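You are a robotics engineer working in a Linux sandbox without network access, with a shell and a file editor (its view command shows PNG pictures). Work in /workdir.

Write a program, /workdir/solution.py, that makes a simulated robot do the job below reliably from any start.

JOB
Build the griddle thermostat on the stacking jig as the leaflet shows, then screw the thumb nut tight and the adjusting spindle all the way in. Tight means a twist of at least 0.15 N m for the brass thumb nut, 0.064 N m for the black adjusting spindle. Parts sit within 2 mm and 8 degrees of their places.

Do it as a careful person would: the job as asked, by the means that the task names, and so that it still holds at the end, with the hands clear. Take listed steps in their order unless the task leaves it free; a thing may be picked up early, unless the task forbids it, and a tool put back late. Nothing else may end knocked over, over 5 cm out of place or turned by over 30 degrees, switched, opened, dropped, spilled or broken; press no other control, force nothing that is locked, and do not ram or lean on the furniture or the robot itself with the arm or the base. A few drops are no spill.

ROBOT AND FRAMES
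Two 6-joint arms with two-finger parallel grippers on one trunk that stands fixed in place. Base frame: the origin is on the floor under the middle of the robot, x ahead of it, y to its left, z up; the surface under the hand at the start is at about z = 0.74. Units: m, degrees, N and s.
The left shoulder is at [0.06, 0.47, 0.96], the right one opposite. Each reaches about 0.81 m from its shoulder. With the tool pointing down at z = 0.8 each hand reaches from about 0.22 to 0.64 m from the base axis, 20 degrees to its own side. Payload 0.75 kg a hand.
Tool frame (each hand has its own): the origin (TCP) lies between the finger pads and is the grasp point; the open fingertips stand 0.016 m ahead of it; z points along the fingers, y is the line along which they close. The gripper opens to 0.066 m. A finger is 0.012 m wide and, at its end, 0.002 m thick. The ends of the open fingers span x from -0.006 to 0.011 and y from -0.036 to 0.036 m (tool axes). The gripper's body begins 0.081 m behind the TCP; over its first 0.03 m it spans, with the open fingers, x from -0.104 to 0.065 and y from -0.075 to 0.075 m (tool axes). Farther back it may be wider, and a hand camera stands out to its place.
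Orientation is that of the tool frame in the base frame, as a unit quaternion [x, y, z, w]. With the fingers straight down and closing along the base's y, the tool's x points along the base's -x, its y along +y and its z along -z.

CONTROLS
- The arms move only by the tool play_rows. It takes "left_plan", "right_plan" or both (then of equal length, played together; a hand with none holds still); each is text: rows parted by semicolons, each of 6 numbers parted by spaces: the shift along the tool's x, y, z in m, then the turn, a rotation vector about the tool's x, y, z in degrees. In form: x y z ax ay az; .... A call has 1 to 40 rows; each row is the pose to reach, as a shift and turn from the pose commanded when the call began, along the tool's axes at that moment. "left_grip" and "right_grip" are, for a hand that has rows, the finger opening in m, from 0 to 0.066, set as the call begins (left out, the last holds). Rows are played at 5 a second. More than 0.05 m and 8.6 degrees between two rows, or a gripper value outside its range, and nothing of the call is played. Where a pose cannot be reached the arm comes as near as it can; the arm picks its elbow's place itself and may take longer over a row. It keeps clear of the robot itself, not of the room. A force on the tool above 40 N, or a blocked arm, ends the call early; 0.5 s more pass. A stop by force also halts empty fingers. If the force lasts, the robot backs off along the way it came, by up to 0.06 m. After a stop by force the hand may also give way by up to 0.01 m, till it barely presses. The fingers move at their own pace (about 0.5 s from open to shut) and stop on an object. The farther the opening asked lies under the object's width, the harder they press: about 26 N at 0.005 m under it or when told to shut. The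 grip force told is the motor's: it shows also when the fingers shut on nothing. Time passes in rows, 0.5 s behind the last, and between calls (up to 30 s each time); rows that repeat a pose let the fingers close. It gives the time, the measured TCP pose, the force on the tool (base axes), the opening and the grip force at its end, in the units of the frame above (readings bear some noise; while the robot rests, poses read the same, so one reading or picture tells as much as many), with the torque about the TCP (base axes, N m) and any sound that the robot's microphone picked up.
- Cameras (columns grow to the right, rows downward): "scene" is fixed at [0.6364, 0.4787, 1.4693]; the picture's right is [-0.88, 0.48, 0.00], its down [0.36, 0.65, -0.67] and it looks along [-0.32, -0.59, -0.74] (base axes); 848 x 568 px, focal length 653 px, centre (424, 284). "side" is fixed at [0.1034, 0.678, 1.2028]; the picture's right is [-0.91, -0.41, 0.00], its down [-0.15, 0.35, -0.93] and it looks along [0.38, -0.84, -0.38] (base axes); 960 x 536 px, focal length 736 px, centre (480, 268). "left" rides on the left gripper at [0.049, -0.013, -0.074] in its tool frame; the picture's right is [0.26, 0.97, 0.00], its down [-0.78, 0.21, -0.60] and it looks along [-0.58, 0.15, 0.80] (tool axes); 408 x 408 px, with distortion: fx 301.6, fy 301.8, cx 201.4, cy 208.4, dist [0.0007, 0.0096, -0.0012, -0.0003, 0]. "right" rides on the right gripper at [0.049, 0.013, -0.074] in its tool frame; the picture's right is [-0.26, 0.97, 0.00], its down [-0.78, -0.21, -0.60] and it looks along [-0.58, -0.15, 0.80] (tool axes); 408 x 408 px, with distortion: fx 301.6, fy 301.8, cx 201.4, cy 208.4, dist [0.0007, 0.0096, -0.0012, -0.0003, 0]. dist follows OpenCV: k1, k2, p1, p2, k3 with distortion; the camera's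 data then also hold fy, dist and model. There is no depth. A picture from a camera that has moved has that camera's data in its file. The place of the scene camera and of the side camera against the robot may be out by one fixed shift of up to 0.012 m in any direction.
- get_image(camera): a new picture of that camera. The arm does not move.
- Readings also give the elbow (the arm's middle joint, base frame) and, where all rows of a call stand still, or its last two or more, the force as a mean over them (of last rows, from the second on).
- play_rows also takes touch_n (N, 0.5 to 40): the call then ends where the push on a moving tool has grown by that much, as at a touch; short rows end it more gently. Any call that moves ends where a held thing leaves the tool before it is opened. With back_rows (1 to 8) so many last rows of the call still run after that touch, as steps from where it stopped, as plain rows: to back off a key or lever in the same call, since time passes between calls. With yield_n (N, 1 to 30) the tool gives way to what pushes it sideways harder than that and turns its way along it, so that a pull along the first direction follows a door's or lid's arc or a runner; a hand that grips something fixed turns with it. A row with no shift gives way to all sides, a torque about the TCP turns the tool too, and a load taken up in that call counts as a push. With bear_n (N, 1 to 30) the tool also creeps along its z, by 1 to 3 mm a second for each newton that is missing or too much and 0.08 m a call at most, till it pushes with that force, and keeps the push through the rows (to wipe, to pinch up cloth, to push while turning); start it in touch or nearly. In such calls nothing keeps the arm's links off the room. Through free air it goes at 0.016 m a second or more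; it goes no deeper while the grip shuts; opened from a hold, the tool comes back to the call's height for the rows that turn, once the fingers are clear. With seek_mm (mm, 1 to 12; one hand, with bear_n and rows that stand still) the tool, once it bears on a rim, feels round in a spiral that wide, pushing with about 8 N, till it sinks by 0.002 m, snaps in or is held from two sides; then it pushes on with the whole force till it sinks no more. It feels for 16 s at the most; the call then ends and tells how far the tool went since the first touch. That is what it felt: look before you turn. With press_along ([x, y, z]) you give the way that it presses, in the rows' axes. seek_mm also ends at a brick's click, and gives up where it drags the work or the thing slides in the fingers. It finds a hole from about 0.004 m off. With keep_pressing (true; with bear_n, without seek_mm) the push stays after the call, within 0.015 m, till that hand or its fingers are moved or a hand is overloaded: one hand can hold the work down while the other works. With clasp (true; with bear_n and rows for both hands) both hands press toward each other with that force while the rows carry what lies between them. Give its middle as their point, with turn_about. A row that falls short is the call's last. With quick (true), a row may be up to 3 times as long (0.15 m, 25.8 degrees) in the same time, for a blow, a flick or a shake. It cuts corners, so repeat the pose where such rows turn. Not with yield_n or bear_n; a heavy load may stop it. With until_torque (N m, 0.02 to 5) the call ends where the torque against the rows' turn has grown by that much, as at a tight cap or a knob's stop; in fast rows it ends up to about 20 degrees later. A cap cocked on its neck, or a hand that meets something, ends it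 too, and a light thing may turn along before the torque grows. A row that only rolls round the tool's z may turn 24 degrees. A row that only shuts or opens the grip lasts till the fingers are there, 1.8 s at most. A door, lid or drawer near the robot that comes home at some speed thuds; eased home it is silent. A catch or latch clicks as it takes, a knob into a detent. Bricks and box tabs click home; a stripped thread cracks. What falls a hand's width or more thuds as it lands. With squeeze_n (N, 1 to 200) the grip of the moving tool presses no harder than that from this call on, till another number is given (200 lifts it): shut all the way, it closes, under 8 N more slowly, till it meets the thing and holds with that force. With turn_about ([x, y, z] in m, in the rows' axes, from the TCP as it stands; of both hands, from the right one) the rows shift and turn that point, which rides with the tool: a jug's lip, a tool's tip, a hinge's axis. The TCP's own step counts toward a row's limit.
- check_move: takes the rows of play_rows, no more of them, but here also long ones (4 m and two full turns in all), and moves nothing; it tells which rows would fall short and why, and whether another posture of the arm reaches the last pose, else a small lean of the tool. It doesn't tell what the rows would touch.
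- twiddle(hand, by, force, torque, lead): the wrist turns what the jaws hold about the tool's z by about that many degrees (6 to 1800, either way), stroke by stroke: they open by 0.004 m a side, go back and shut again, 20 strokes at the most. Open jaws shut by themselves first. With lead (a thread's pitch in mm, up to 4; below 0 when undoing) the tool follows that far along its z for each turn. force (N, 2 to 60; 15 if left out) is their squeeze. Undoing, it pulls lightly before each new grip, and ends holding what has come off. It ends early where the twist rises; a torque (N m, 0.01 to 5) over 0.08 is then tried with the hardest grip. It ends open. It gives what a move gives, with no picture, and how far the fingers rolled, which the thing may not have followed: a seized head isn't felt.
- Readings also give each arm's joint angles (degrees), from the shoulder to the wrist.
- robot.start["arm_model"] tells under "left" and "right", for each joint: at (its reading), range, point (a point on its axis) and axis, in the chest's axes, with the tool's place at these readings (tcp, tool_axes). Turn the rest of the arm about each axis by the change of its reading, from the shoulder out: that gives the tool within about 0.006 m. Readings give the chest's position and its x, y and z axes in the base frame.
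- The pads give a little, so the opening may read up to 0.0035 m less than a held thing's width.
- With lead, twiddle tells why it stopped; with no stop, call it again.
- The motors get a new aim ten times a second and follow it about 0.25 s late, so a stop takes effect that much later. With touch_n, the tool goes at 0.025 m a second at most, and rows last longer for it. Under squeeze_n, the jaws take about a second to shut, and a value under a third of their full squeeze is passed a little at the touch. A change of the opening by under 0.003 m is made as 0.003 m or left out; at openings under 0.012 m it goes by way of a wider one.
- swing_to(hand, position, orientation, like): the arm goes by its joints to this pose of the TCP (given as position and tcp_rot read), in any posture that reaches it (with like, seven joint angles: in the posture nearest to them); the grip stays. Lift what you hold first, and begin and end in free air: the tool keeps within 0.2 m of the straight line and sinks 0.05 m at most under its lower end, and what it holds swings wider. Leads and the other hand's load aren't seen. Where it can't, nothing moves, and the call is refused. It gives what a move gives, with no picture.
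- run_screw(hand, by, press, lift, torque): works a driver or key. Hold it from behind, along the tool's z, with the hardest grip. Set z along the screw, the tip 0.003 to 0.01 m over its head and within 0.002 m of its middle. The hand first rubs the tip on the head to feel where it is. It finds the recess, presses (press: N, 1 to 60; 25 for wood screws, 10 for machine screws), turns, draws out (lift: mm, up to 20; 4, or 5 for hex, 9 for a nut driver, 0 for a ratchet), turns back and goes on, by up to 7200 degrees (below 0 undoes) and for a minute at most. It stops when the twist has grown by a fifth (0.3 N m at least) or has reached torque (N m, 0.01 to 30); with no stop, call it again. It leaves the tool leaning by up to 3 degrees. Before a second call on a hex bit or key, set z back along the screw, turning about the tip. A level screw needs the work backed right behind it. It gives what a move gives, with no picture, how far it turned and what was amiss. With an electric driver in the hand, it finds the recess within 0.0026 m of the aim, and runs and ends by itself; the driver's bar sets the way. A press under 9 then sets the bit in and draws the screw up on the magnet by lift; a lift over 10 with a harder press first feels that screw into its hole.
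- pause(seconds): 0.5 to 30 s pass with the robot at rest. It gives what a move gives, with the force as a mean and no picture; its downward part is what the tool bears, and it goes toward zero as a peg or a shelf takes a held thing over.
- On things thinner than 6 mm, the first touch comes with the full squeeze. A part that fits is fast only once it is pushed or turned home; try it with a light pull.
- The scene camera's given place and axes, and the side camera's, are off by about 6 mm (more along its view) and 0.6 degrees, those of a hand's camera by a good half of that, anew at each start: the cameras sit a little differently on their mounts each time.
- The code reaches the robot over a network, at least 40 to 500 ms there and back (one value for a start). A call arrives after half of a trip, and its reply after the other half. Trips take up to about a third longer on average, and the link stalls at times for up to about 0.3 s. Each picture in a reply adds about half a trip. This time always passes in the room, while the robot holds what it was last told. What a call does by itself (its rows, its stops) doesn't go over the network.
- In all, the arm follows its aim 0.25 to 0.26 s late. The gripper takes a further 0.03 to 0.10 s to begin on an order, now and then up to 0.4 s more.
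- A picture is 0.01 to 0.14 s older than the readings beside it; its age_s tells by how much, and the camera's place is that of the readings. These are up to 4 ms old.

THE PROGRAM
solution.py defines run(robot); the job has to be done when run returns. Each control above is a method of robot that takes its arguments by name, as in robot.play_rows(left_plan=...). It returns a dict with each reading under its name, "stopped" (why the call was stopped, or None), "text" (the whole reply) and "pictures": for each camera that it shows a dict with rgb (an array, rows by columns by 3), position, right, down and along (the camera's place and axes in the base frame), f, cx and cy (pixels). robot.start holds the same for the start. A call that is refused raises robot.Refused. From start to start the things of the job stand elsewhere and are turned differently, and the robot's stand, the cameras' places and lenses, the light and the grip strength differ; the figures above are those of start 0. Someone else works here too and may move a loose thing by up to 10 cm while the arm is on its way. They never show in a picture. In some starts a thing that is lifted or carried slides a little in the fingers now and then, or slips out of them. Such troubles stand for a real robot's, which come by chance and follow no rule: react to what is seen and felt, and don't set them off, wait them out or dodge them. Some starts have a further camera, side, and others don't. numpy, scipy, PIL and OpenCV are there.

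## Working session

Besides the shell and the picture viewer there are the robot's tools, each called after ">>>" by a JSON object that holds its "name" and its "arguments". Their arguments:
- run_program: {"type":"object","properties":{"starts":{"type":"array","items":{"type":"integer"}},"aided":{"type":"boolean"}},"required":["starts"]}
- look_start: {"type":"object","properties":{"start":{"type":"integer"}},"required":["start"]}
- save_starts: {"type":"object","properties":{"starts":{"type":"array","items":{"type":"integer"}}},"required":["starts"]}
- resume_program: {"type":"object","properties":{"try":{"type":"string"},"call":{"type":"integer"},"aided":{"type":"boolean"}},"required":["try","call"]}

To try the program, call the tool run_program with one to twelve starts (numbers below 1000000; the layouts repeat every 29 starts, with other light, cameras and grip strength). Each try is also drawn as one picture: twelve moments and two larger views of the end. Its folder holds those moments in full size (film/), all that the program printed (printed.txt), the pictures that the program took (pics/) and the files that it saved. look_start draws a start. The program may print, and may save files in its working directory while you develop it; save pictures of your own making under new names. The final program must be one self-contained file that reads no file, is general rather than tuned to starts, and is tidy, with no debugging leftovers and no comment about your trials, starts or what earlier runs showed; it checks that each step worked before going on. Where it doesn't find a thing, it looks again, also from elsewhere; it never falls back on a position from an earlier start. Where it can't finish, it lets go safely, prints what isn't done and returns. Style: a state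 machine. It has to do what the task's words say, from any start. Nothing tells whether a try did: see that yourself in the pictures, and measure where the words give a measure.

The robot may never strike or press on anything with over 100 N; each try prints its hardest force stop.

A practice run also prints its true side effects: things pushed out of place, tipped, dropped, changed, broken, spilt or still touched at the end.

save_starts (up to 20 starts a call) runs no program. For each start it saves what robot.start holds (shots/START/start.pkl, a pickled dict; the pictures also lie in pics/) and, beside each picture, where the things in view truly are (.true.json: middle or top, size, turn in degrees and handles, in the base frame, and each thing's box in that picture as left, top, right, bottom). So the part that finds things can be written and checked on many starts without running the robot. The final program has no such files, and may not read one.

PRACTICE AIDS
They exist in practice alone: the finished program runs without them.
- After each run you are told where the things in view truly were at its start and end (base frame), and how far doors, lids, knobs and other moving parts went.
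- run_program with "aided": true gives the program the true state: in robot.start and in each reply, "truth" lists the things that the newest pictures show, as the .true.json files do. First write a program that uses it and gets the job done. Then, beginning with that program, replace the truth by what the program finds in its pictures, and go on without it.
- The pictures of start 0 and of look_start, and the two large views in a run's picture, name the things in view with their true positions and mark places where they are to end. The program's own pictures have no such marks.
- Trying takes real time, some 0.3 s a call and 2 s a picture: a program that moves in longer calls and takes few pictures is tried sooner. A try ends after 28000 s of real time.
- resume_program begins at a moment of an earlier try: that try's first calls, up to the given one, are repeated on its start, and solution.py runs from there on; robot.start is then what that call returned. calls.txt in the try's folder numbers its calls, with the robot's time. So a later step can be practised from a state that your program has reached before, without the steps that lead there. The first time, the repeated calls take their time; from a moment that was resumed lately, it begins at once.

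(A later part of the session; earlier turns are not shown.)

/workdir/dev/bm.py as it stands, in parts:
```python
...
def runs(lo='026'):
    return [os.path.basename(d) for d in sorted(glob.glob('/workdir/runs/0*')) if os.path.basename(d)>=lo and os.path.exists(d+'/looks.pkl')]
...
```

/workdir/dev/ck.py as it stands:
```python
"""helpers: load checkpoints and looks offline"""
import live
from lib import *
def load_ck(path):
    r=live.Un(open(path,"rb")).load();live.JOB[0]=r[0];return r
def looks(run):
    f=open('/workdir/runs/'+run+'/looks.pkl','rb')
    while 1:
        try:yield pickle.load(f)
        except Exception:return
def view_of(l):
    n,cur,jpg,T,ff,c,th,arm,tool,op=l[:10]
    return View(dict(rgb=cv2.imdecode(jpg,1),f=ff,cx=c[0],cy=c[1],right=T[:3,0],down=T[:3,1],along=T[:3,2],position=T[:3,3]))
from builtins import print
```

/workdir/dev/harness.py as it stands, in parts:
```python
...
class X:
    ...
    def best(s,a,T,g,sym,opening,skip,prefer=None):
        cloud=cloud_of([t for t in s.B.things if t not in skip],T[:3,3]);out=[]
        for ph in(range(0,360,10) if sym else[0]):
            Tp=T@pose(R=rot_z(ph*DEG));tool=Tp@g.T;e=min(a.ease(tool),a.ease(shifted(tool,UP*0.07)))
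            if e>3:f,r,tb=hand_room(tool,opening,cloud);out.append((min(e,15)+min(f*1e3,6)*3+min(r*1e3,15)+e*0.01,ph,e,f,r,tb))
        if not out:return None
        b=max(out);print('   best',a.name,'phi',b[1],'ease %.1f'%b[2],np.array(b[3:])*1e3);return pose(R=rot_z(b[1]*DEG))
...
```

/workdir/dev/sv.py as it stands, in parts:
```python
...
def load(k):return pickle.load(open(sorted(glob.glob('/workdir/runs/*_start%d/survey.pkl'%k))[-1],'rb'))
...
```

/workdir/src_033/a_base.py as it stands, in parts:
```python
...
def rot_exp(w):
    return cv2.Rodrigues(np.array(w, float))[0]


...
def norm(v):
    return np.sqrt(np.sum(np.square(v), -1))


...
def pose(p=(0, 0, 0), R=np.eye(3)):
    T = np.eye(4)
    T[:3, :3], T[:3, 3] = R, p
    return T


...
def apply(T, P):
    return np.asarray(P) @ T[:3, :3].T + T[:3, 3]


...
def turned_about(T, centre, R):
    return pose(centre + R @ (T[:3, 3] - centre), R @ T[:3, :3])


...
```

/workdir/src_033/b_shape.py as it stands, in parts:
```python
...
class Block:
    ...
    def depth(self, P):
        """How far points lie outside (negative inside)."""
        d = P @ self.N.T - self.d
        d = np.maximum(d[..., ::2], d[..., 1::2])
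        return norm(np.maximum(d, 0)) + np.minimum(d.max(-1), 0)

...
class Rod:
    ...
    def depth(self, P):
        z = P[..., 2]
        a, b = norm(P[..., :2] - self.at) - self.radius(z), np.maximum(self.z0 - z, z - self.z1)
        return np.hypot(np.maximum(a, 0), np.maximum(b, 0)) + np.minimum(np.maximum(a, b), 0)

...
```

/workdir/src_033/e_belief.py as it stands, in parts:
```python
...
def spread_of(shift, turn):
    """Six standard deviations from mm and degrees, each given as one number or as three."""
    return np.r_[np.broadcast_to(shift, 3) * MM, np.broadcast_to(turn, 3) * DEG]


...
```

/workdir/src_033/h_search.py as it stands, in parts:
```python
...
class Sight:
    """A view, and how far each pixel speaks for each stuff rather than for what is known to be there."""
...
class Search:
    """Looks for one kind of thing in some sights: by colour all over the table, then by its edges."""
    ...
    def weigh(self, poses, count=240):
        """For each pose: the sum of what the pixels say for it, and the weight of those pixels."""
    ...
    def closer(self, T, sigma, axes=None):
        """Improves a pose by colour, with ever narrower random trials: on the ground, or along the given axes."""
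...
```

View /workdir/v/b.png

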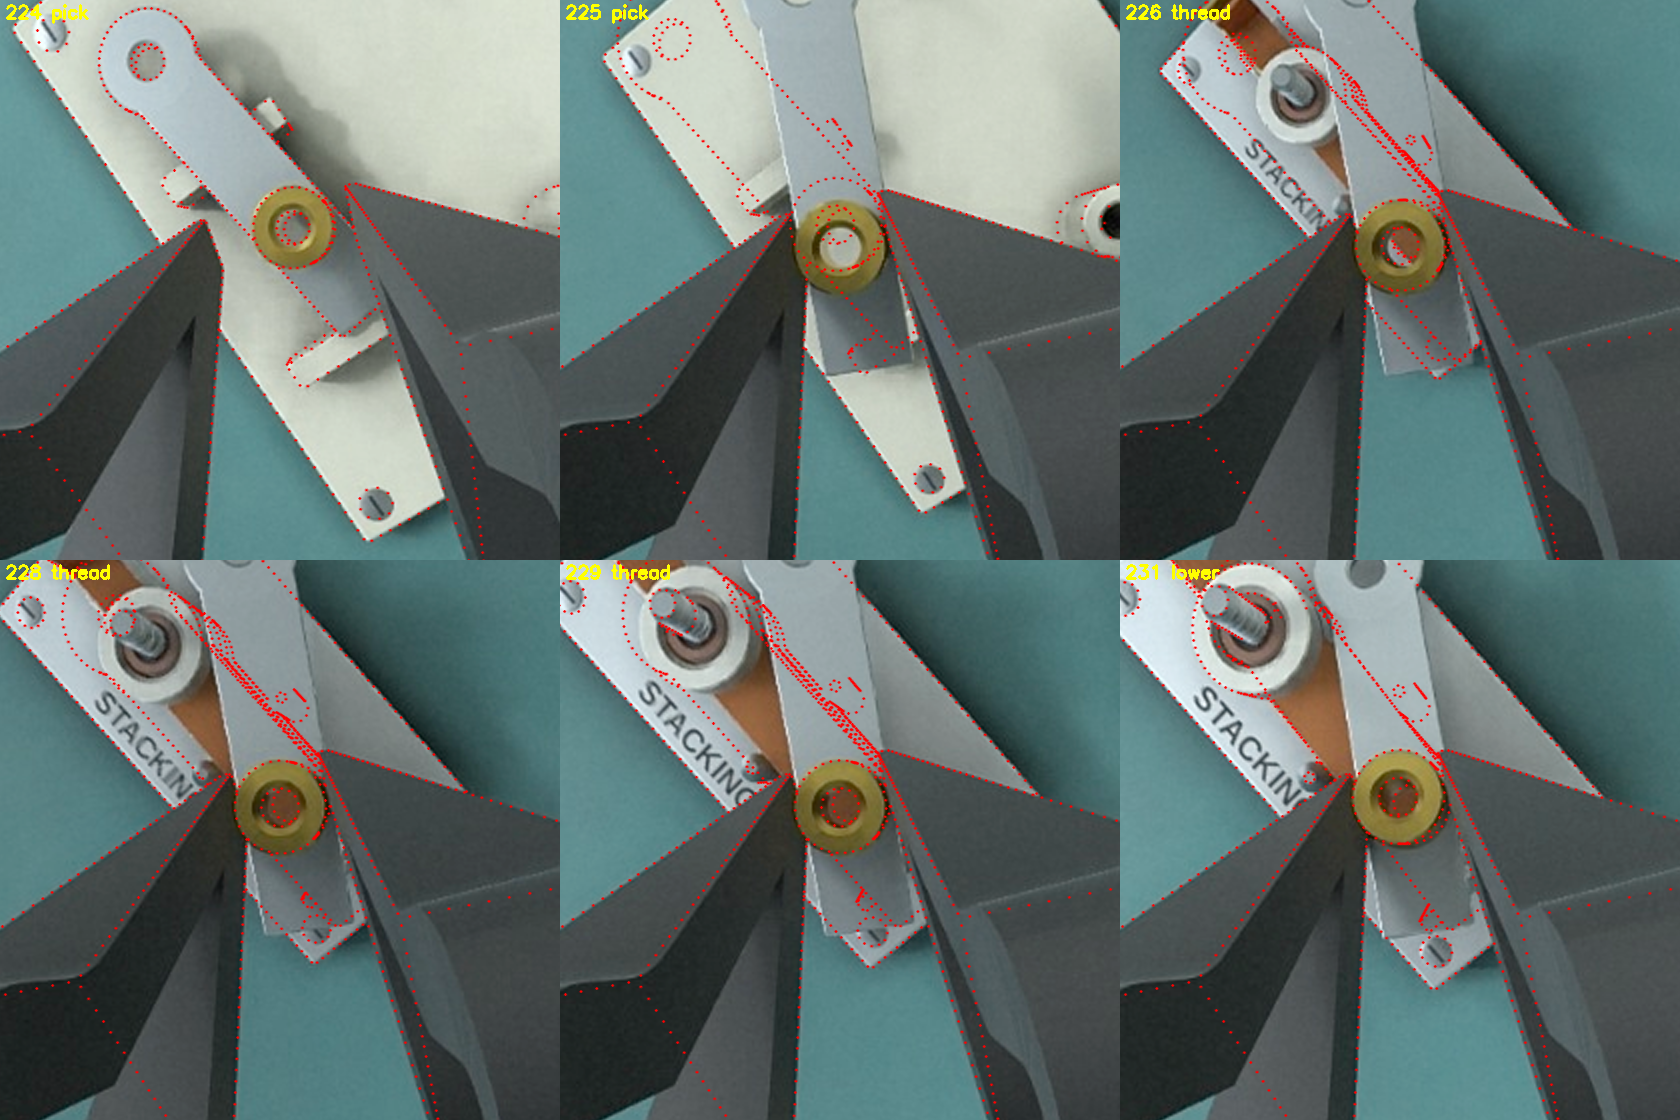

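View /workdir/v/a.png

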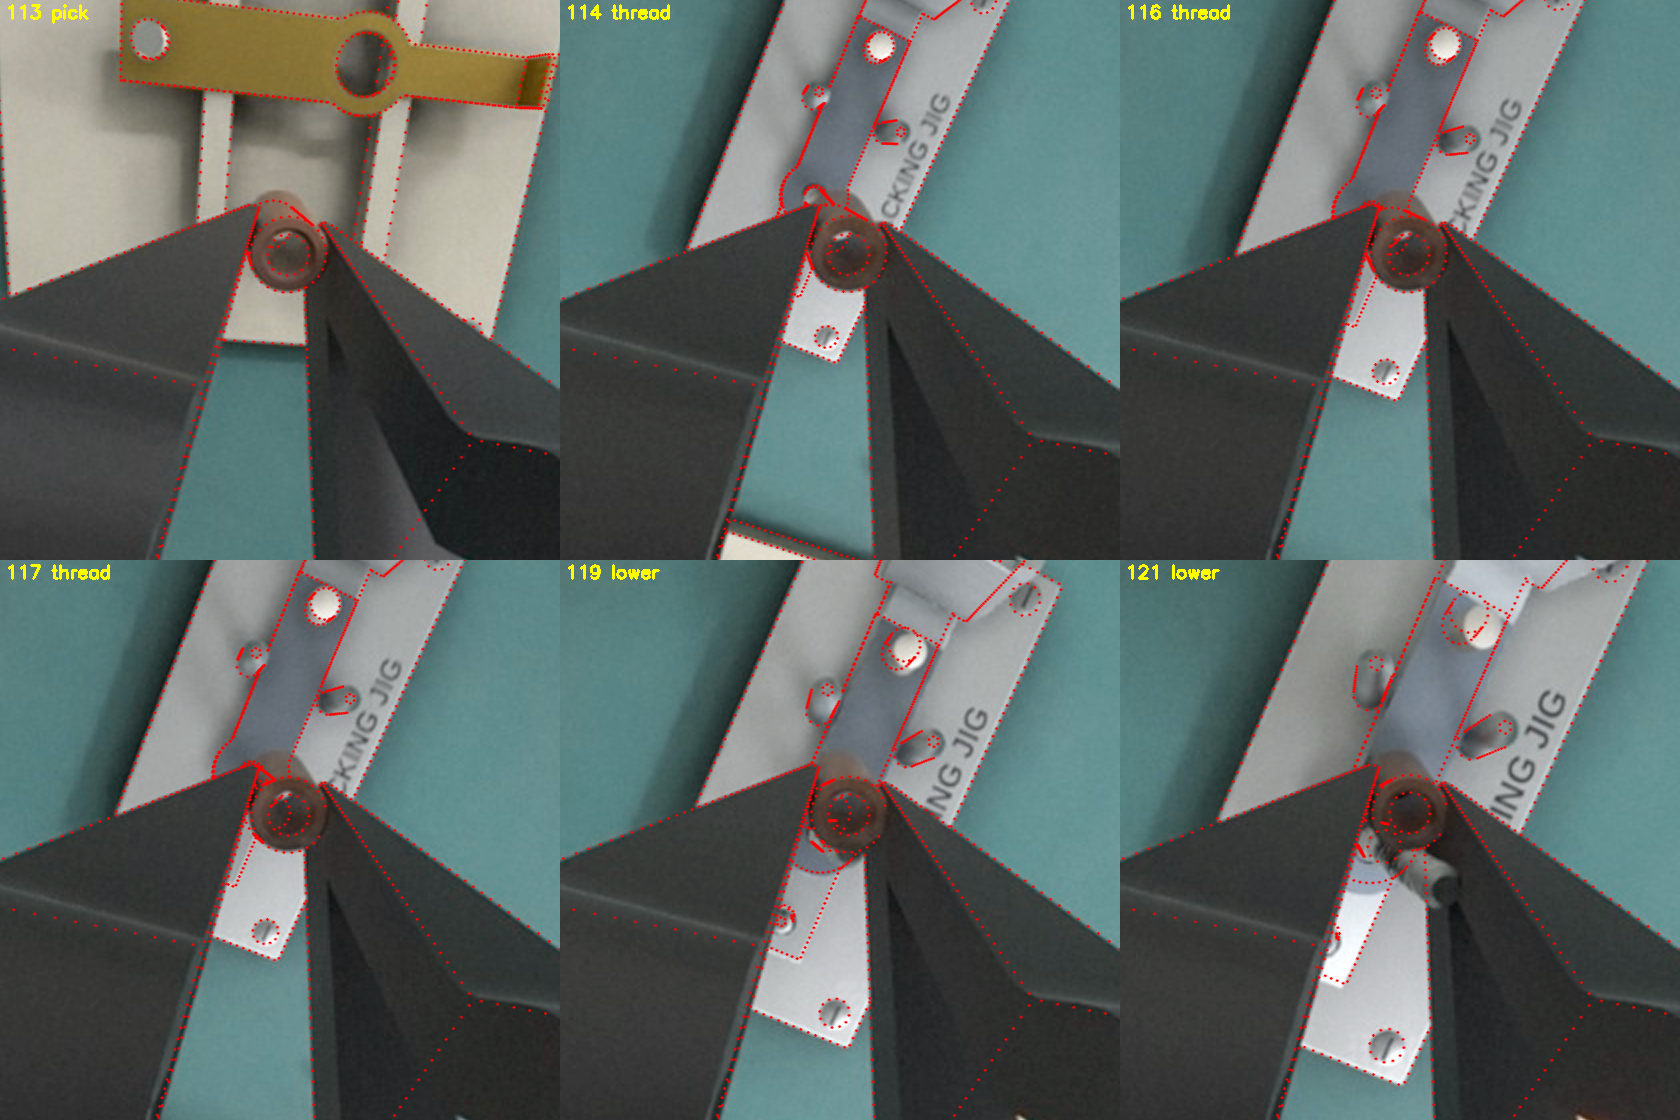

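```bash
cd /workdir/dev && export OPENBLAS_NUM_THREADS=1 && awk '/^== pick n669/{f=1} /^== locate/{if(f)exit} f' ../runs/033_start168/log.txt | grep -v glide | cut -c1-170; cat > t59.py <<'E'
"""in-hand alternatives on recorded looks"""
from bm import *
def held(l):
    tool=l[8];tip=apply(tool,TIP)
    d=[(SHAPES[k].depth(apply(inv(T),tip)[None]).min() if k in GRIPS else 9,i) for i,(k,T) in enumerate(l[6])]
    return l[6][min(d)[1]]
def mk(l):
    kind,T=held(l);tool,op=l[8],l[9];v=view_of(l)
    hand=[(x,tool@pose([0,side*op/2,0]),None) for side,xs in FINGERS.items() for x in xs]
    return kind,T,tool,v,Search(kind,[Sight(v,hand)],[],np.random.default_rng(1))
def alts(kind,T,tool,s):
    sigma,axes=spread_of((4,0.5,4),(3,12,3)),tool[:3,:3];tip=apply(tool,TIP)
    st=[('c%.1f'%k,s.closer(T,sigma*k,axes)) for k in(0.5,1,1.5)]
    st+=[('tw%d'%a,turned_about(T,tip,rot_exp(T[:3,2]*a*DEG))) for a in ((0,) if kind in ROUND else range(-45,46,3))]
    st+=[('pi%d'%a,turned_about(T,tip,rot_exp(tool[:3,1]*a*DEG))) for a in range(-24,25,6) if a]
    return [(n,)+s.fit(S,sigma,axes) for n,S in st]
if __name__=='__main__':
  R=runs('029');part=sys.argv[1];R=R[int(part[0])::int(part[2])] if '/' in part else [r for r in R if part in r]
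  out=[]
  for run in R:
    L=[l for l in looks(run) if l[1] in('pick','thread','lay_down','locate','check')]
    for a,b in zip(L,L[1:]):
        if a[1]=='pick' and b[1] in('thread','lay_down'):
          for l in(a,b):
            kind,T,tool,v,s=mk(l);A=alts(kind,T,tool,s);base=[x for x in A if x[0]=='tw0'][0];best=max(A,key=lambda x:x[2])
            col=lambda X:(lambda w:w[0][0]/(w[1][0]+10))(s.weigh(X[None]))
            lead=np.array([0,0,0]) if T[2,2]>0 or kind not in TWO_ENDED else 2*SHAPES[kind].centre
            off=norm((apply(best[1],lead)-apply(T,lead))[:2])*1e3
            out.append((run,l[0],l[1],kind,base[2],best[2],best[0],off,col(base[1]),col(best[1]),best[1]))
    pickle.dump(out,open('/tmp/ih%s.pkl'%part[0],'wb'))
E
timeout 560 python3 t59.py 0/2 > /tmp/a.txt 2>&1 & timeout 560 python3 t59.py 1/2 > /tmp/b.txt 2>&1; wait; cat /tmp/a.txt /tmp/b.txt; python3 - <<'E'
import pickle,numpy as np
O=sum([pickle.load(open('/tmp/ih%d.pkl'%k,'rb')) for k in(0,1)],[]);print(len(O))
for k in sorted({o[3] for o in O}):print(k,np.percentile([o[4] for o in O if o[3]==k],(0,2,10,50)).round(2),np.percentile([o[8] for o in O if o[3]==k],(0,2,10,50)).round(2))
for o in O:
    if o[5]>o[4]+.02 and o[7]>1.2:print(*o[:4],'e %.2f -> %.2f %s off %.1f c %.2f -> %.2f'%o[4:10])
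E
```

```text
== pick n669 t1329 cpu181 bridge bridge
    look 255 r cam [0.0 0.1 0.1 -0.0 0.0 0.0] part [-0.4 -0.3 -0.0 0.0 -0.0 0.1] *bridg 0.87
    look 256 r cam [-0.4 0.2 -0.1 -0.0 -0.0 0.0] part [0.2 -0.1 0.0 0.0 -0.0 -0.0] *bridg 0.80
    look 257 r cam [-0.1 -0.1 -0.0 -0.0 0.0 -0.0] part [0.0 0.0 0.0 0.0 0.0 0.0] *bridg 0.26
== route n681 t1356 cpu182 bridge bridge
   carry goal right score -0.8 tip [43.4 0.3 6.7] z [-0.44  0.25 -0.86] w15 to [592.1 -10.4 784.4] y-90
== thread n681 t1356 cpu182 bridge bridge
    look 258 r cam [-0.1 0.1 0.1 0.0 0.0 -0.0] part [-1.3 0.7 -1.3 -0.8 -1.0 -0.2] brack 0.20 bimet 0.09 ring 0.01 ring 0.01 coppe 0.17 ring 0.02 *bridg 0.39
    look 259 r cam [0.5 0.2 0.1 0.0 -0.0 -0.0] part [0.0 0.2 -0.0 -0.4 -0.1 -0.0] brack 0.22 bimet 0.08 ring 0.01 ring 0.01 coppe 0.29 ring 0.20 *bridg 0.33
    look 260 r cam [0.0 0.0 0.1 -0.0 0.0 -0.0] part [0.1 0.1 -0.1 0.0 -0.1 0.2] bimet 0.15 ring 0.02 ring 0.01 ring 0.23 *bridg 0.33
    look 261 r cam [-0.2 -0.1 -0.1 -0.0 0.0 -0.0] part [0.2 0.1 -0.1 -0.0 0.2 0.1] bimet 0.06 ring 0.01 ring 0.02 ring 0.18 *bridg 0.36
    dip True trims 6 [-0.3 -0.4 -4.7] F [-5.5 -2.7 1.7]
== lower n698 t1392 cpu184 bridge bridge
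    look 262 r cam [-0.0 0.0 0.1 0.0 0.0 -0.0] part [0.2 0.1 0.2 -0.1 -0.3 0.0] brack 0.29 ring 0.03 ring 0.02 *bridg 0.38
    look 263 r cam [0.0 -0.0 -0.1 -0.0 0.0 -0.0] part [0.2 0.1 -0.0 -0.0 0.1 0.1] brack 0.30 ring 0.04 ring 0.05 *bridg 0.39
    look 264 r cam [-0.0 0.0 0.2 0.0 0.0 0.0] part [-0.1 -0.0 0.0 -0.1 -0.1 -0.1] ring 0.01 ring 0.01 coppe 0.30 ring 0.30 *bridg 0.33
    look 265 r cam [0.0 0.0 -0.0 0.0 0.0 -0.0] part [-0.1 0.0 -0.0 0.1 -0.4 0.1] brack 0.34 ring 0.02 ring 0.02 coppe 0.30 ring 0.29 *bridg 0.35
== check n712 t1413 cpu186 bridge bridge
    look 266 r cam [-0.1 -0.0 -0.1 0.0 -0.0 -0.0] part [0.1 0.3 -1.6 0.6 1.8 -0.2] bimet 0.33 ring 0.29 *bridg 0.46
     presence 0.40
    look 267 r cam [0.1 -0.1 -0.1 -0.0 0.0 -0.0] part [0.0 -0.0 -0.0 0.0 -0.0 -0.0] *bridg 0.18
     presence 0.12
    look 268 r cam [0.3 -0.2 0.2 0.1 -0.0 0.0] part [-0.0 0.0 0.0 -0.0 -0.0 -0.0] *bridg 0.19
     presence 0.10
CHECK bridge [0.2 0.4 -1.6 0.6 1.8 0.2] locate []
748
bimetal [0.   0.28 0.54 0.76] [0.15 0.23 0.47 0.71]
bracket [0.   0.   0.   0.62] [0.3  0.44 0.56 0.64]
brass [0.59 0.65 0.69 0.75] [0.68 0.7  0.71 0.74]
bridge [0.17 0.28 0.57 0.66] [-0.02  0.13  0.38  0.6 ]
copper [0.54 0.64 0.68 0.76] [0.33 0.47 0.6  0.69]
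nut [0.49 0.5  0.55 0.64] [0.51 0.53 0.56 0.65]
ring [0.44 0.47 0.52 0.6 ] [0.22 0.39 0.47 0.61]
spindle [0.53 0.55 0.6  0.68] [-0.01  0.16  0.43  0.57]
tube [0.41 0.45 0.48 0.56] [0.07 0.31 0.36 0.5 ]
029_start104 226 thread nut e 0.54 -> 0.62 pi-18 off 2.8 c 0.67 -> 0.68
029_start112 122 thread tube e 0.57 -> 0.64 c1.0 off 2.7 c 0.42 -> 0.47
029_start123 86 pick spindle e 0.65 -> 0.73 pi18 off 4.3 c 0.48 -> 0.38
031_start152 154 pick bracket e 0.00 -> 0.28 c0.5 off 5.2 c 0.60 -> 0.62
031_start152 155 thread bracket e 0.00 -> 0.23 c0.5 off 13.1 c 0.62 -> 0.73
032_start158 289 thread spindle e 0.56 -> 0.64 pi18 off 8.2 c 0.64 -> 0.67
032_start160 84 pick bracket e 0.00 -> 0.27 c0.5 off 4.6 c 0.59 -> 0.58
032_start160 85 thread bracket e 0.00 -> 0.26 c0.5 off 8.8 c 0.59 -> 0.69
032_start162 154 thread ring e 0.57 -> 0.65 pi12 off 1.3 c 0.57 -> 0.56
032_start210 125 pick bracket e 0.00 -> 0.39 c1.5 off 1.8 c 0.58 -> 0.65
033_start164 113 pick tube e 0.51 -> 0.59 pi-6 off 3.9 c 0.59 -> 0.48
033_start164 114 thread tube e 0.54 -> 0.58 pi6 off 3.4 c 0.41 -> 0.43
033_start164 131 pick tube e 0.52 -> 0.57 c0.5 off 1.3 c 0.38 -> 0.42
033_start166 84 thread bracket e 0.00 -> 0.33 pi18 off 7.2 c 0.64 -> 0.70
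033_start168 119 pick tube e 0.46 -> 0.53 pi-24 off 1.6 c 0.64 -> 0.67
033_start168 120 lay_down tube e 0.48 -> 0.51 pi-18 off 1.2 c 0.60 -> 0.62
033_start168 225 pick bridge e 0.17 -> 0.51 tw-33 off 24.0 c 0.34 -> 0.71
033_start168 226 thread bridge e 0.35 -> 0.70 tw-33 off 24.1 c 0.53 -> 0.70
033_start168 257 pick bridge e 0.25 -> 0.75 tw-21 off 13.9 c -0.02 -> 0.73
033_start168 258 thread bridge e 0.37 -> 0.67 tw-18 off 14.1 c 0.61 -> 0.73
033_start171 116 pick bimetal e 0.00 -> 0.58 tw-3 off 1.8 c 0.37 -> 0.37
033_start171 268 pick spindle e 0.53 -> 0.58 pi24 off 8.1 c 0.70 -> 0.67
033_start239 288 pick spindle e 0.67 -> 0.72 pi-12 off 2.1 c 0.66 -> 0.67
029_start111 274 thread spindle e 0.69 -> 0.72 pi-6 off 2.3 c 0.74 -> 0.73
029_start118 83 thread bracket e 0.00 -> 0.12 c1.0 off 17.1 c 0.49 -> 0.65
032_start157 208 pick ring e 0.61 -> 0.65 pi-12 off 1.4 c 0.58 -> 0.57
032_start157 237 thread nut e 0.64 -> 0.69 pi-18 off 2.4 c 0.70 -> 0.70
032_start161 81 pick bracket e 0.00 -> 0.21 pi24 off 6.4 c 0.60 -> 0.31
032_start161 82 thread bracket e 0.00 -> 0.30 pi24 off 6.2 c 0.61 -> 0.66
033_start163 217 thread nut e 0.57 -> 0.65 pi-24 off 3.0 c 0.69 -> 0.66
033_start165 134 thread bimetal e 0.54 -> 0.57 c0.5 off 1.6 c 0.28 -> 0.29
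033_start167 114 pick tube e 0.47 -> 0.50 c0.5 off 6.8 c 0.07 -> 0.26
033_start167 220 pick nut e 0.62 -> 0.66 pi-18 off 3.2 c 0.61 -> 0.58
033_start167 264 thread spindle e 0.63 -> 0.66 pi18 off 7.0 c 0.55 -> 0.55
033_start184 83 thread bracket e 0.21 -> 0.62 tw3 off 2.1 c 0.58 -> 0.70
```

```bash
cd /workdir && ls && grep -n "range(-12, 13, 2)" -n src/*.py && sed -n 1,400p src/i_bench.py
```

```text
build.py
dev
pics
runs
shots
solution.py
solution_030.py
src
src_024
src_026
src_027
src_028
src_029
src_030
src_032
src_033
start0
v
src/i_bench.py:310:                       for twist in ((0,) if part.kind in ROUND else range(-12, 13, 2))]
# ---------------------------------------------------------------- keeping track of the bench

PLATFORM = (SHAPES['platform'], pose(), None)
OPEN_JAW = np.concatenate([P for block in (JAW, JAW_ROOT) for P, _, _ in block.edges(0.025)]) + [0, FULL_OPEN / 2, 0]
OPEN_HAND = np.concatenate([np.array([[x, y, 16] for x in (-2, 9) for y in (-36, 0, 36)]) * MM, OPEN_JAW,
                            OPEN_JAW * [1, -1, 1], HOUSING] + [P for block in BODY for P, _, _ in block.edges(0.03)])
# Points of the table to look at, for the left arm, each with the camera's slant and roll.
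SURVEY = ((0.54, 0.02, 22, 20), (0.34, 0.02, 10, 320), (0.3, 0.2, 0, 270), (0.38, 0.38, 0, 200),
          (0.56, 0.2, 15, 220), (0.46, 0.08, 35, 180))
# How well a find's edges must match to count at all, and to be beyond doubt.
FAINT, CLEAR = 0.43, 0.68


def bow(start, end, lift=0, fold=0):
    """Joint angles that ease from a start to an end, with the shoulder lifted and the elbow folded on the way."""
    n = int(max(np.abs(end - start) / (np.array([3, 3, 4, 7, 6, 7.5]) * DEG))) + 4
    share = np.linspace(0, 1, n + 1)[1:, None]
    along = 0.5 * share + 0.25 * (1 - np.cos(np.pi * share))
    return start + (end - start) * along + np.sin(np.pi * share) * np.array([0, -lift, fold, 0, 0, 0]) * DEG


class Shot:
    """A hand camera's picture with the readings that go with it."""

    def __init__(self, arm):
        self.arm, self.view, self.reply, self.jigs = arm, arm.view(), arm.reply, None


class Bench:
    """Both arms, the things on the table, and the looking that keeps their poses known."""

    def __init__(self, robot):
        self.arms = [Arm(robot, name) for name in ('left', 'right')]
        self.belief = Belief(self.arms)
        self.things = self.belief.things
        self.random = np.random.default_rng(1)
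        self.parked = set()

    def other(self, arm):
        return self.arms[arm is self.arms[0]]

    def known(self, kind):
        return [t for t in self.things if t.kind == kind]

    # Getting about.

    def extent(self, arm):
        return np.concatenate([OPEN_HAND] + [apply(t.own, t.shape.hull) for t in self.things if t.holder is arm])

    def ceiling(self):
        """The height over which nothing on the table is in the way, but for the leaflet."""
        return 0.012 + max([apply(t.T, t.shape.hull)[:, 2].max() for t in self.things
                            if not t.holder and t.kind != 'leaflet'] + [0.8])

    def headroom(self, arm, tools):
        P = spread_over(tools, self.extent(arm))
        room = np.minimum(P[..., 2] - self.ceiling(), np.maximum(P[..., 0] - PLATFORM_X, P[..., 2] - PLATFORM_Z) - 0.015)
        for leaflet in self.known('leaflet'):
            room = np.minimum(room, leaflet.shape.depth(apply(inv(leaflet.T), P)) - 0.02)
        return room.min(-1)

    def over(self, arm, T):
        """The pose straight above T at which the hand and its load are clear of the things on the table."""
        return shifted(T, UP * max(self.ceiling() + 0.004 - apply(T, self.extent(arm))[:, 2].min(), 0))

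    def rise(self, arm):
        T = self.over(arm, arm.tool)
        height = T[2, 3] - arm.tool[2, 3]
        if height > 0.008 and arm.ease(T) > 0:
            arm.glide(T)
        elif height > 0.008:
            arm.follow(np.linspace(arm.q, arm.q + np.array([0, -2.2, 0.3, 0, 0, 0]) * height, 8)[1:])

    def way_to(self, arm, q):
        """A clear path to these joint angles: in as high a bow as is needed, or else with the arm drawn in."""
        near, far = (np.r_[end[0], 10 * DEG, 100 * DEG, end[3:]] for end in (arm.q, q))
        paths = [bow(arm.q, q, *size) for size in ((0, 0), (3, 0), (7, 0), (12, 0), (14, 14), (24, 24), (24, 0))]
        paths.append(np.r_[bow(arm.q, near), bow(near, far), bow(far, q)])
        enough = min(self.headroom(arm, np.array([arm.tool, arm.tool_at(q)])).min(), 0) - 2 * MM
        rooms = [min(self.headroom(arm, np.array([arm.tool_at(at) for at in path])).min(), enough) for path in paths]
        if max(rooms) < enough - 8 * MM:
            raise Stuck('no clear way')
        return paths[np.argmax(rooms)]

    def swing(self, arm, T, grip=None):
        """Takes the hand from free air to free air by the joints."""
        self.rise(arm)
        self.parked.discard(arm)
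        q = arm.joints_for(T)
        if not arm.ease(T) > 0:
            raise Stuck('out of reach')
        if arm.q[4] > 0:
            arm.follow(self.way_to(arm, q), grip)
        else:
            arm.jaws(grip)
        arm.anchor(q)

    def hold_aside(self, arm):
        """Takes the hand up and a little way off, where the arm is most at ease."""
        self.rise(arm)
        tools = np.array([shifted(arm.tool, 0.09 * rot_z(a * DEG)[:, 0]) for a in range(0, 360, 30)])
        self.swing(arm, tools[np.where(self.headroom(arm, tools) > -0.01, arm.ease(tools), -90).argmax()])

    def park(self, arm):
        if arm not in self.parked:
            self.swing(arm, pose([0.27, 0.38 * arm.side, 0.99], DOWN), FULL_OPEN)
            self.parked.add(arm)

    def travel(self, arm, T, grip=None):
        self.park(self.other(arm))
        self.swing(arm, T, grip)

    # Looking.

    def look(self, arm):
        return self.belief.observe(arm.view(), arm)

    def shoot(self, target, distance, slant, turn=0, roll=None, arms=None):
        """Takes a shot of a point, as nearly as can be from this distance, slant and turn off the arm's own side."""
        options = np.array(list(itertools.product((0, 0.03, 0.06), (0, 12, 24, 36), (1, 0.5, 0), range(0, 360, 20))))
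        best = []
        for arm in arms or self.arms:
            side = np.arctan2(*(arm.shoulder - target)[1::-1])
            tools = np.array([camera_aimed(arm, target, distance + farther, (slant + more) * DEG,
                                           side + share * turn * arm.side * DEG, spin * DEG)
                              for farther, more, share, spin in options])
            ease, room = arm.ease(tools), self.headroom(arm, tools)
            way = np.abs(wrap((options[:, 3] - roll) * DEG)) * 3 if roll is not None else norm(arm.joints_for(tools) - arm.q)
            score = (np.minimum(ease, 16) - options[:, :2] @ (120, 0.2) + options[:, 2] * abs(turn) * 0.06
                     - np.nan_to_num(way) - 4 * (arm in self.parked))
            score[(ease < 4) | (room < 0)] = -np.inf
            best.append((score.max(), arm, tools[score.argmax()]))
        score, arm, T = max(best, key=lambda b: b[0])
        if score == -np.inf:
            return []
        self.travel(arm, T, FULL_OPEN)
        return [Shot(arm)]

    def sweep(self):
        """Shots of all the table that the arms work on."""
        return [shot for arm in self.arms for x, y, slant, roll in SURVEY
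                for shot in self.shoot(np.array([x, y * arm.side, TABLE_Z]), 0.27, slant, 0, roll, [arm])]

    def recalled(self, shots):
        """Goes through shots, each with its arm as it stood then."""
        now = [arm.reply for arm in self.arms]
        for shot in shots:
            shot.arm.read(shot.reply)
            shot.view.T = shot.arm.camera
            yield shot
        for arm, reply in zip(self.arms, now):
            arm.read(reply)

    def sights(self, shots):
        return [Sight(shot.view, [PLATFORM] + [b[:3] for b in self.belief.bodies() if b[3] in (None, shot.arm)])
                for shot in self.recalled(shots)]

    def calibrate(self, shots, afresh=False):
        if afresh:
            self.belief.soften()
        for shot in self.recalled(shots):
            self.belief.observe(shot.view, shot.arm)

    def gauge_stretch(self):
        """Learns, from a look at the jig with each arm at full stretch, how its readings fail there."""
        middle, seen = apply(self.known('jig')[0].T, SHAPES['jig'].centre), []
        for k, arm in enumerate(self.arms):
            side = np.arctan2(*(arm.shoulder - middle)[1::-1])
            tools = np.array([camera_aimed(arm, middle, 0.22, slant * DEG, side, roll * DEG)
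                              for roll in (40, 140, 220, 320) for slant in np.arange(-25, 70, 0.1)])
            miss = np.abs(np.nan_to_num(arm.joints_for(tools)[:, 2]) - 23 * DEG)
            miss += (arm.ease(tools) < 1) + (self.headroom(arm, tools) < 0)
            if miss.min() < 4 * DEG:
                arm.shift, arm.stretch_doubt = np.zeros(3), spread_of(0.3, 0.01)
                self.travel(arm, tools[miss.argmin()], FULL_OPEN)
                self.look(arm)
                seen.append((k, arm.stretch(arm.q), arm.local[:3]))
        apart = np.subtract(*(arm.base[:3, 3] - arm.shoulder for arm in self.arms))

        def misfit(x):
            shifts = x.reshape(2, 3) * MM
            return np.concatenate([x / 7, (shifts[0] - shifts[1] - apart) / (2.5 * MM)]
                                  + [(fading(shifts[k], *stretch)[0] - faded) / (0.5 * MM) for k, stretch, faded in seen])

        fits = [least_squares(misfit, np.array([a, -a, 0, b, b, 0])) for a in (-7, 0, 7) for b in (-7, 0, 7)]
        for arm, shift in zip(self.arms, min(fits, key=lambda fit: fit.cost).x.reshape(2, 3) * MM):
            arm.shift, arm.stretch_doubt, arm.local = shift, spread_of(0.05, 0.005), np.zeros(6)
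            self.belief.reset(arm.at[18:], arm.LOCAL_DOUBT)
            arm.read(arm.reply)

    # Finding things.

    def spot_jig(self, shots):
        """Looks for the jig in each shot by itself. Gives the shots that agree, each with its find, the best first."""
        for shot in shots:
            if shot.jigs is None:
                finds = Search('jig', self.sights([shot]), [], self.random).finds()
                clear = finds and finds[0].edges > 0.4 and finds[0].colour > 0.45
                shot.jigs = [f for f in finds if f.worth > finds[0].worth - 0.25] if clear else []
                shot.view.forget()

        def support(T):
            near = [(shot, [f for f in shot.jigs if norm(gap(f.T, T) / spread_of(70, 14)) < 1]) for shot in shots]
            return sorted([(shot, finds[0]) for shot, finds in near if finds], key=lambda pair: -pair[1].worth)

        return max([support(shot.jigs[0].T) for shot in shots if shot.jigs], default=[],
                   key=lambda pairs: sum(f.worth for _, f in pairs))

    def find_jig(self, shots):
        """Finds the jig and brings both arms into line with it. Adds to the shots. False if it does not show."""
        agreed = self.spot_jig(shots)
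        if not agreed:
            return False
        middle = apply(agreed[0][1].T, SHAPES['jig'].centre)
        for arm in self.arms[::-1]:
            for slant, turn, roll in ((5, 0, 90), (30, 40, 300), (30, -40, 180)):
                shots += self.shoot(middle, 0.22, slant, turn, roll, [arm])
        agreed = self.spot_jig(shots)
        seen = [inv(shot.view.T) @ find.T for shot, find in agreed]
        jig = self.belief.add(Thing('jig', agreed[0][1].T), spread_of((40, 40, 0.05), (0.03, 0.03, 8)))
        for k, shot in enumerate(self.recalled([shot for shot, _ in agreed])):
            self.belief.align(shot.view, shot.arm, jig, shot.view.T @ seen[k])
        self.calibrate([shot for shot, _ in agreed])
        self.belief.drop(jig)
        return bool(self.find(['jig'], shots, 0.3, [jig.T]))

    def find(self, kinds, shots, least=FAINT, hints=()):
        """Looks for things in shots and takes up those that show, the clear and large ones first. Gives the new things."""
        sights, wanted, found = self.sights(shots), list(kinds), []
        for sight in sights if kinds[0] in GRIPS else ():
            sight.narrow()
        searches = {kind: (LeafletSearch if kind == 'leaflet' else Search)(kind, sights, self.things, self.random)
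                    for kind in kinds}
        while wanted and sights:
            finds = [f for kind in dict.fromkeys(wanted) for f in searches[kind].finds(hints)
                     if f.edges > least and f.colour > max(0.85 - 1.2 * f.edges, 0.05)]
            clear = {f.kind for f in finds if f.edges > CLEAR}
            before, spoilt = len(found), set(wanted) - clear if clear else set()
            for find in sorted(finds, key=lambda f: -f.worth - 5 * SHAPES[f.kind].reach):
                if find.kind not in wanted or find.kind in spoilt:
                    continue
                if searches[find.kind].weigh(find.T[None])[1][0] < 0.55 * find.weight:
                    spoilt |= {find.kind} - {t.kind for t in found}
                    continue
                wanted.remove(find.kind)
                found.append(self.belief.add(Thing(find.kind, find.T, find.edges < CLEAR), find.sigma))
                for sight in sights:
                    sight.block(found[-1].shape, find.T)
            if len(found) == before:
                break
        for shot in shots:
            shot.view.forget()
        return found

    def seek(self, kinds, shots):
        """Finds things. While some are missing, takes shots of what is not accounted for and judges faint finds anew."""
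        wanted = list(kinds)
        interest = np.exp(-norm(CELLS[..., :2] - (0.42, 0)) ** 2 / 0.4) * (1 - 0.9 * out_back(self.things, CELLS))
        for rounds_left in range(5, -1, -1):
            found = self.find(wanted, shots, FAINT + 0.02 * rounds_left)
            if len(found) == len(wanted) or not rounds_left:
                break
            need = unexplained(self.sights(shots), self.things)
            for k in range(3):
                spot = CELLS[np.unravel_index((need * interest).argmax(), need.shape)]
                more = self.shoot(spot, 0.2, 12 * k, 40 * (rounds_left % 3 - 1))
                self.calibrate(more)
                shots += more
                interest *= 1 - 0.65 * np.exp(-(norm(CELLS - spot) / 0.07) ** 2)
            for thing in found:
                if thing.faint:
                    self.belief.drop(thing)
                else:
                    wanted.remove(thing.kind)

    def find_again(self, part):
        """Takes a part's pose anew from fresh shots of where it was and of the table around. None if it is gone."""
        self.belief.drop(part)
        middle = np.r_[apply(part.T, part.shape.centre)[:2], TABLE_Z + 0.01]
        for distance, views in ((0.18, ((5, 0, None), (30, 45, None))), (0.28, ((5, 0, 60), (15, -45, 200), (15, 45, 300)))):
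            shots = [shot for view in views for shot in self.shoot(middle, distance, *view)]
            self.calibrate(shots)
            found = self.find([part.kind], shots, hints=[part.T])
            if found:
                self.calibrate(shots)
                return found[0]
        return None

    def presence(self, part, view, arm):
        """Fits a picture, and gives how well its edges and colours bear out that the part is there: 0.4 or more if so."""
        match, shape = self.belief.observe(view, arm).get(part, 0), part.shape
        eye, P = view.T[:3, 3], apply(part.T, shape.skin + 0.2 * MM * shape.skin_normal)
        shown = np.sum(unit(eye - P) * (shape.skin_normal @ part.T[:3, :3].T), 1) > 0.3
        for other, T, _, _ in self.belief.bodies():
            shown &= ~other.hides(apply(inv(T), P), apply(inv(T), eye))
        sight = Sight(view, [(t.shape, t.T, t) for t in self.things if t.kind in FIXTURES])
        return match + 0.005 * sight.odds[(shape.skin_stuff,) + sight.pixels(P)][shown].sum() / (shown.sum() + 3)

    def watch(self, part):
        """Looks at a part in the hand, where it may have slid or twisted. Gives the match."""
        arm, view = part.holder, part.holder.view()
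        self.belief.loosen(part, spread_of((0.4, 0.15, 0.4), (0.5, 1, 0.5)))
        match = self.belief.observe(view, arm).get(part, 0)
        if match < 0.5:
            hand = [b[:3] for b in self.belief.bodies() if b[2] is None and b[3] is arm]
            search = Search(part.kind, [Sight(view, hand)], [], self.random)
            sigma, axes = spread_of((4, 0.5, 4), (3, 12, 3)), arm.tool[:3, :3]
            starts = [search.closer(part.T, sigma * k, axes) for k in (0.5, 1, 1.5)]
            starts += [turned_about(part.T, apply(arm.tool, TIP), rot_exp(part.T[:3, 2] * twist * DEG))
                       for twist in ((0,) if part.kind in ROUND else range(-12, 13, 2))]
            T, edges = max((search.fit(start, sigma, axes) for start in starts), key=lambda fit: fit[1])
            if edges > match + 0.1:
                self.belief.put(part, inv(arm.tool) @ T, spread_of((1, 0.4, 1), 2), holder=arm)
                match = self.belief.observe(view, arm).get(part, 0)
        return match
```

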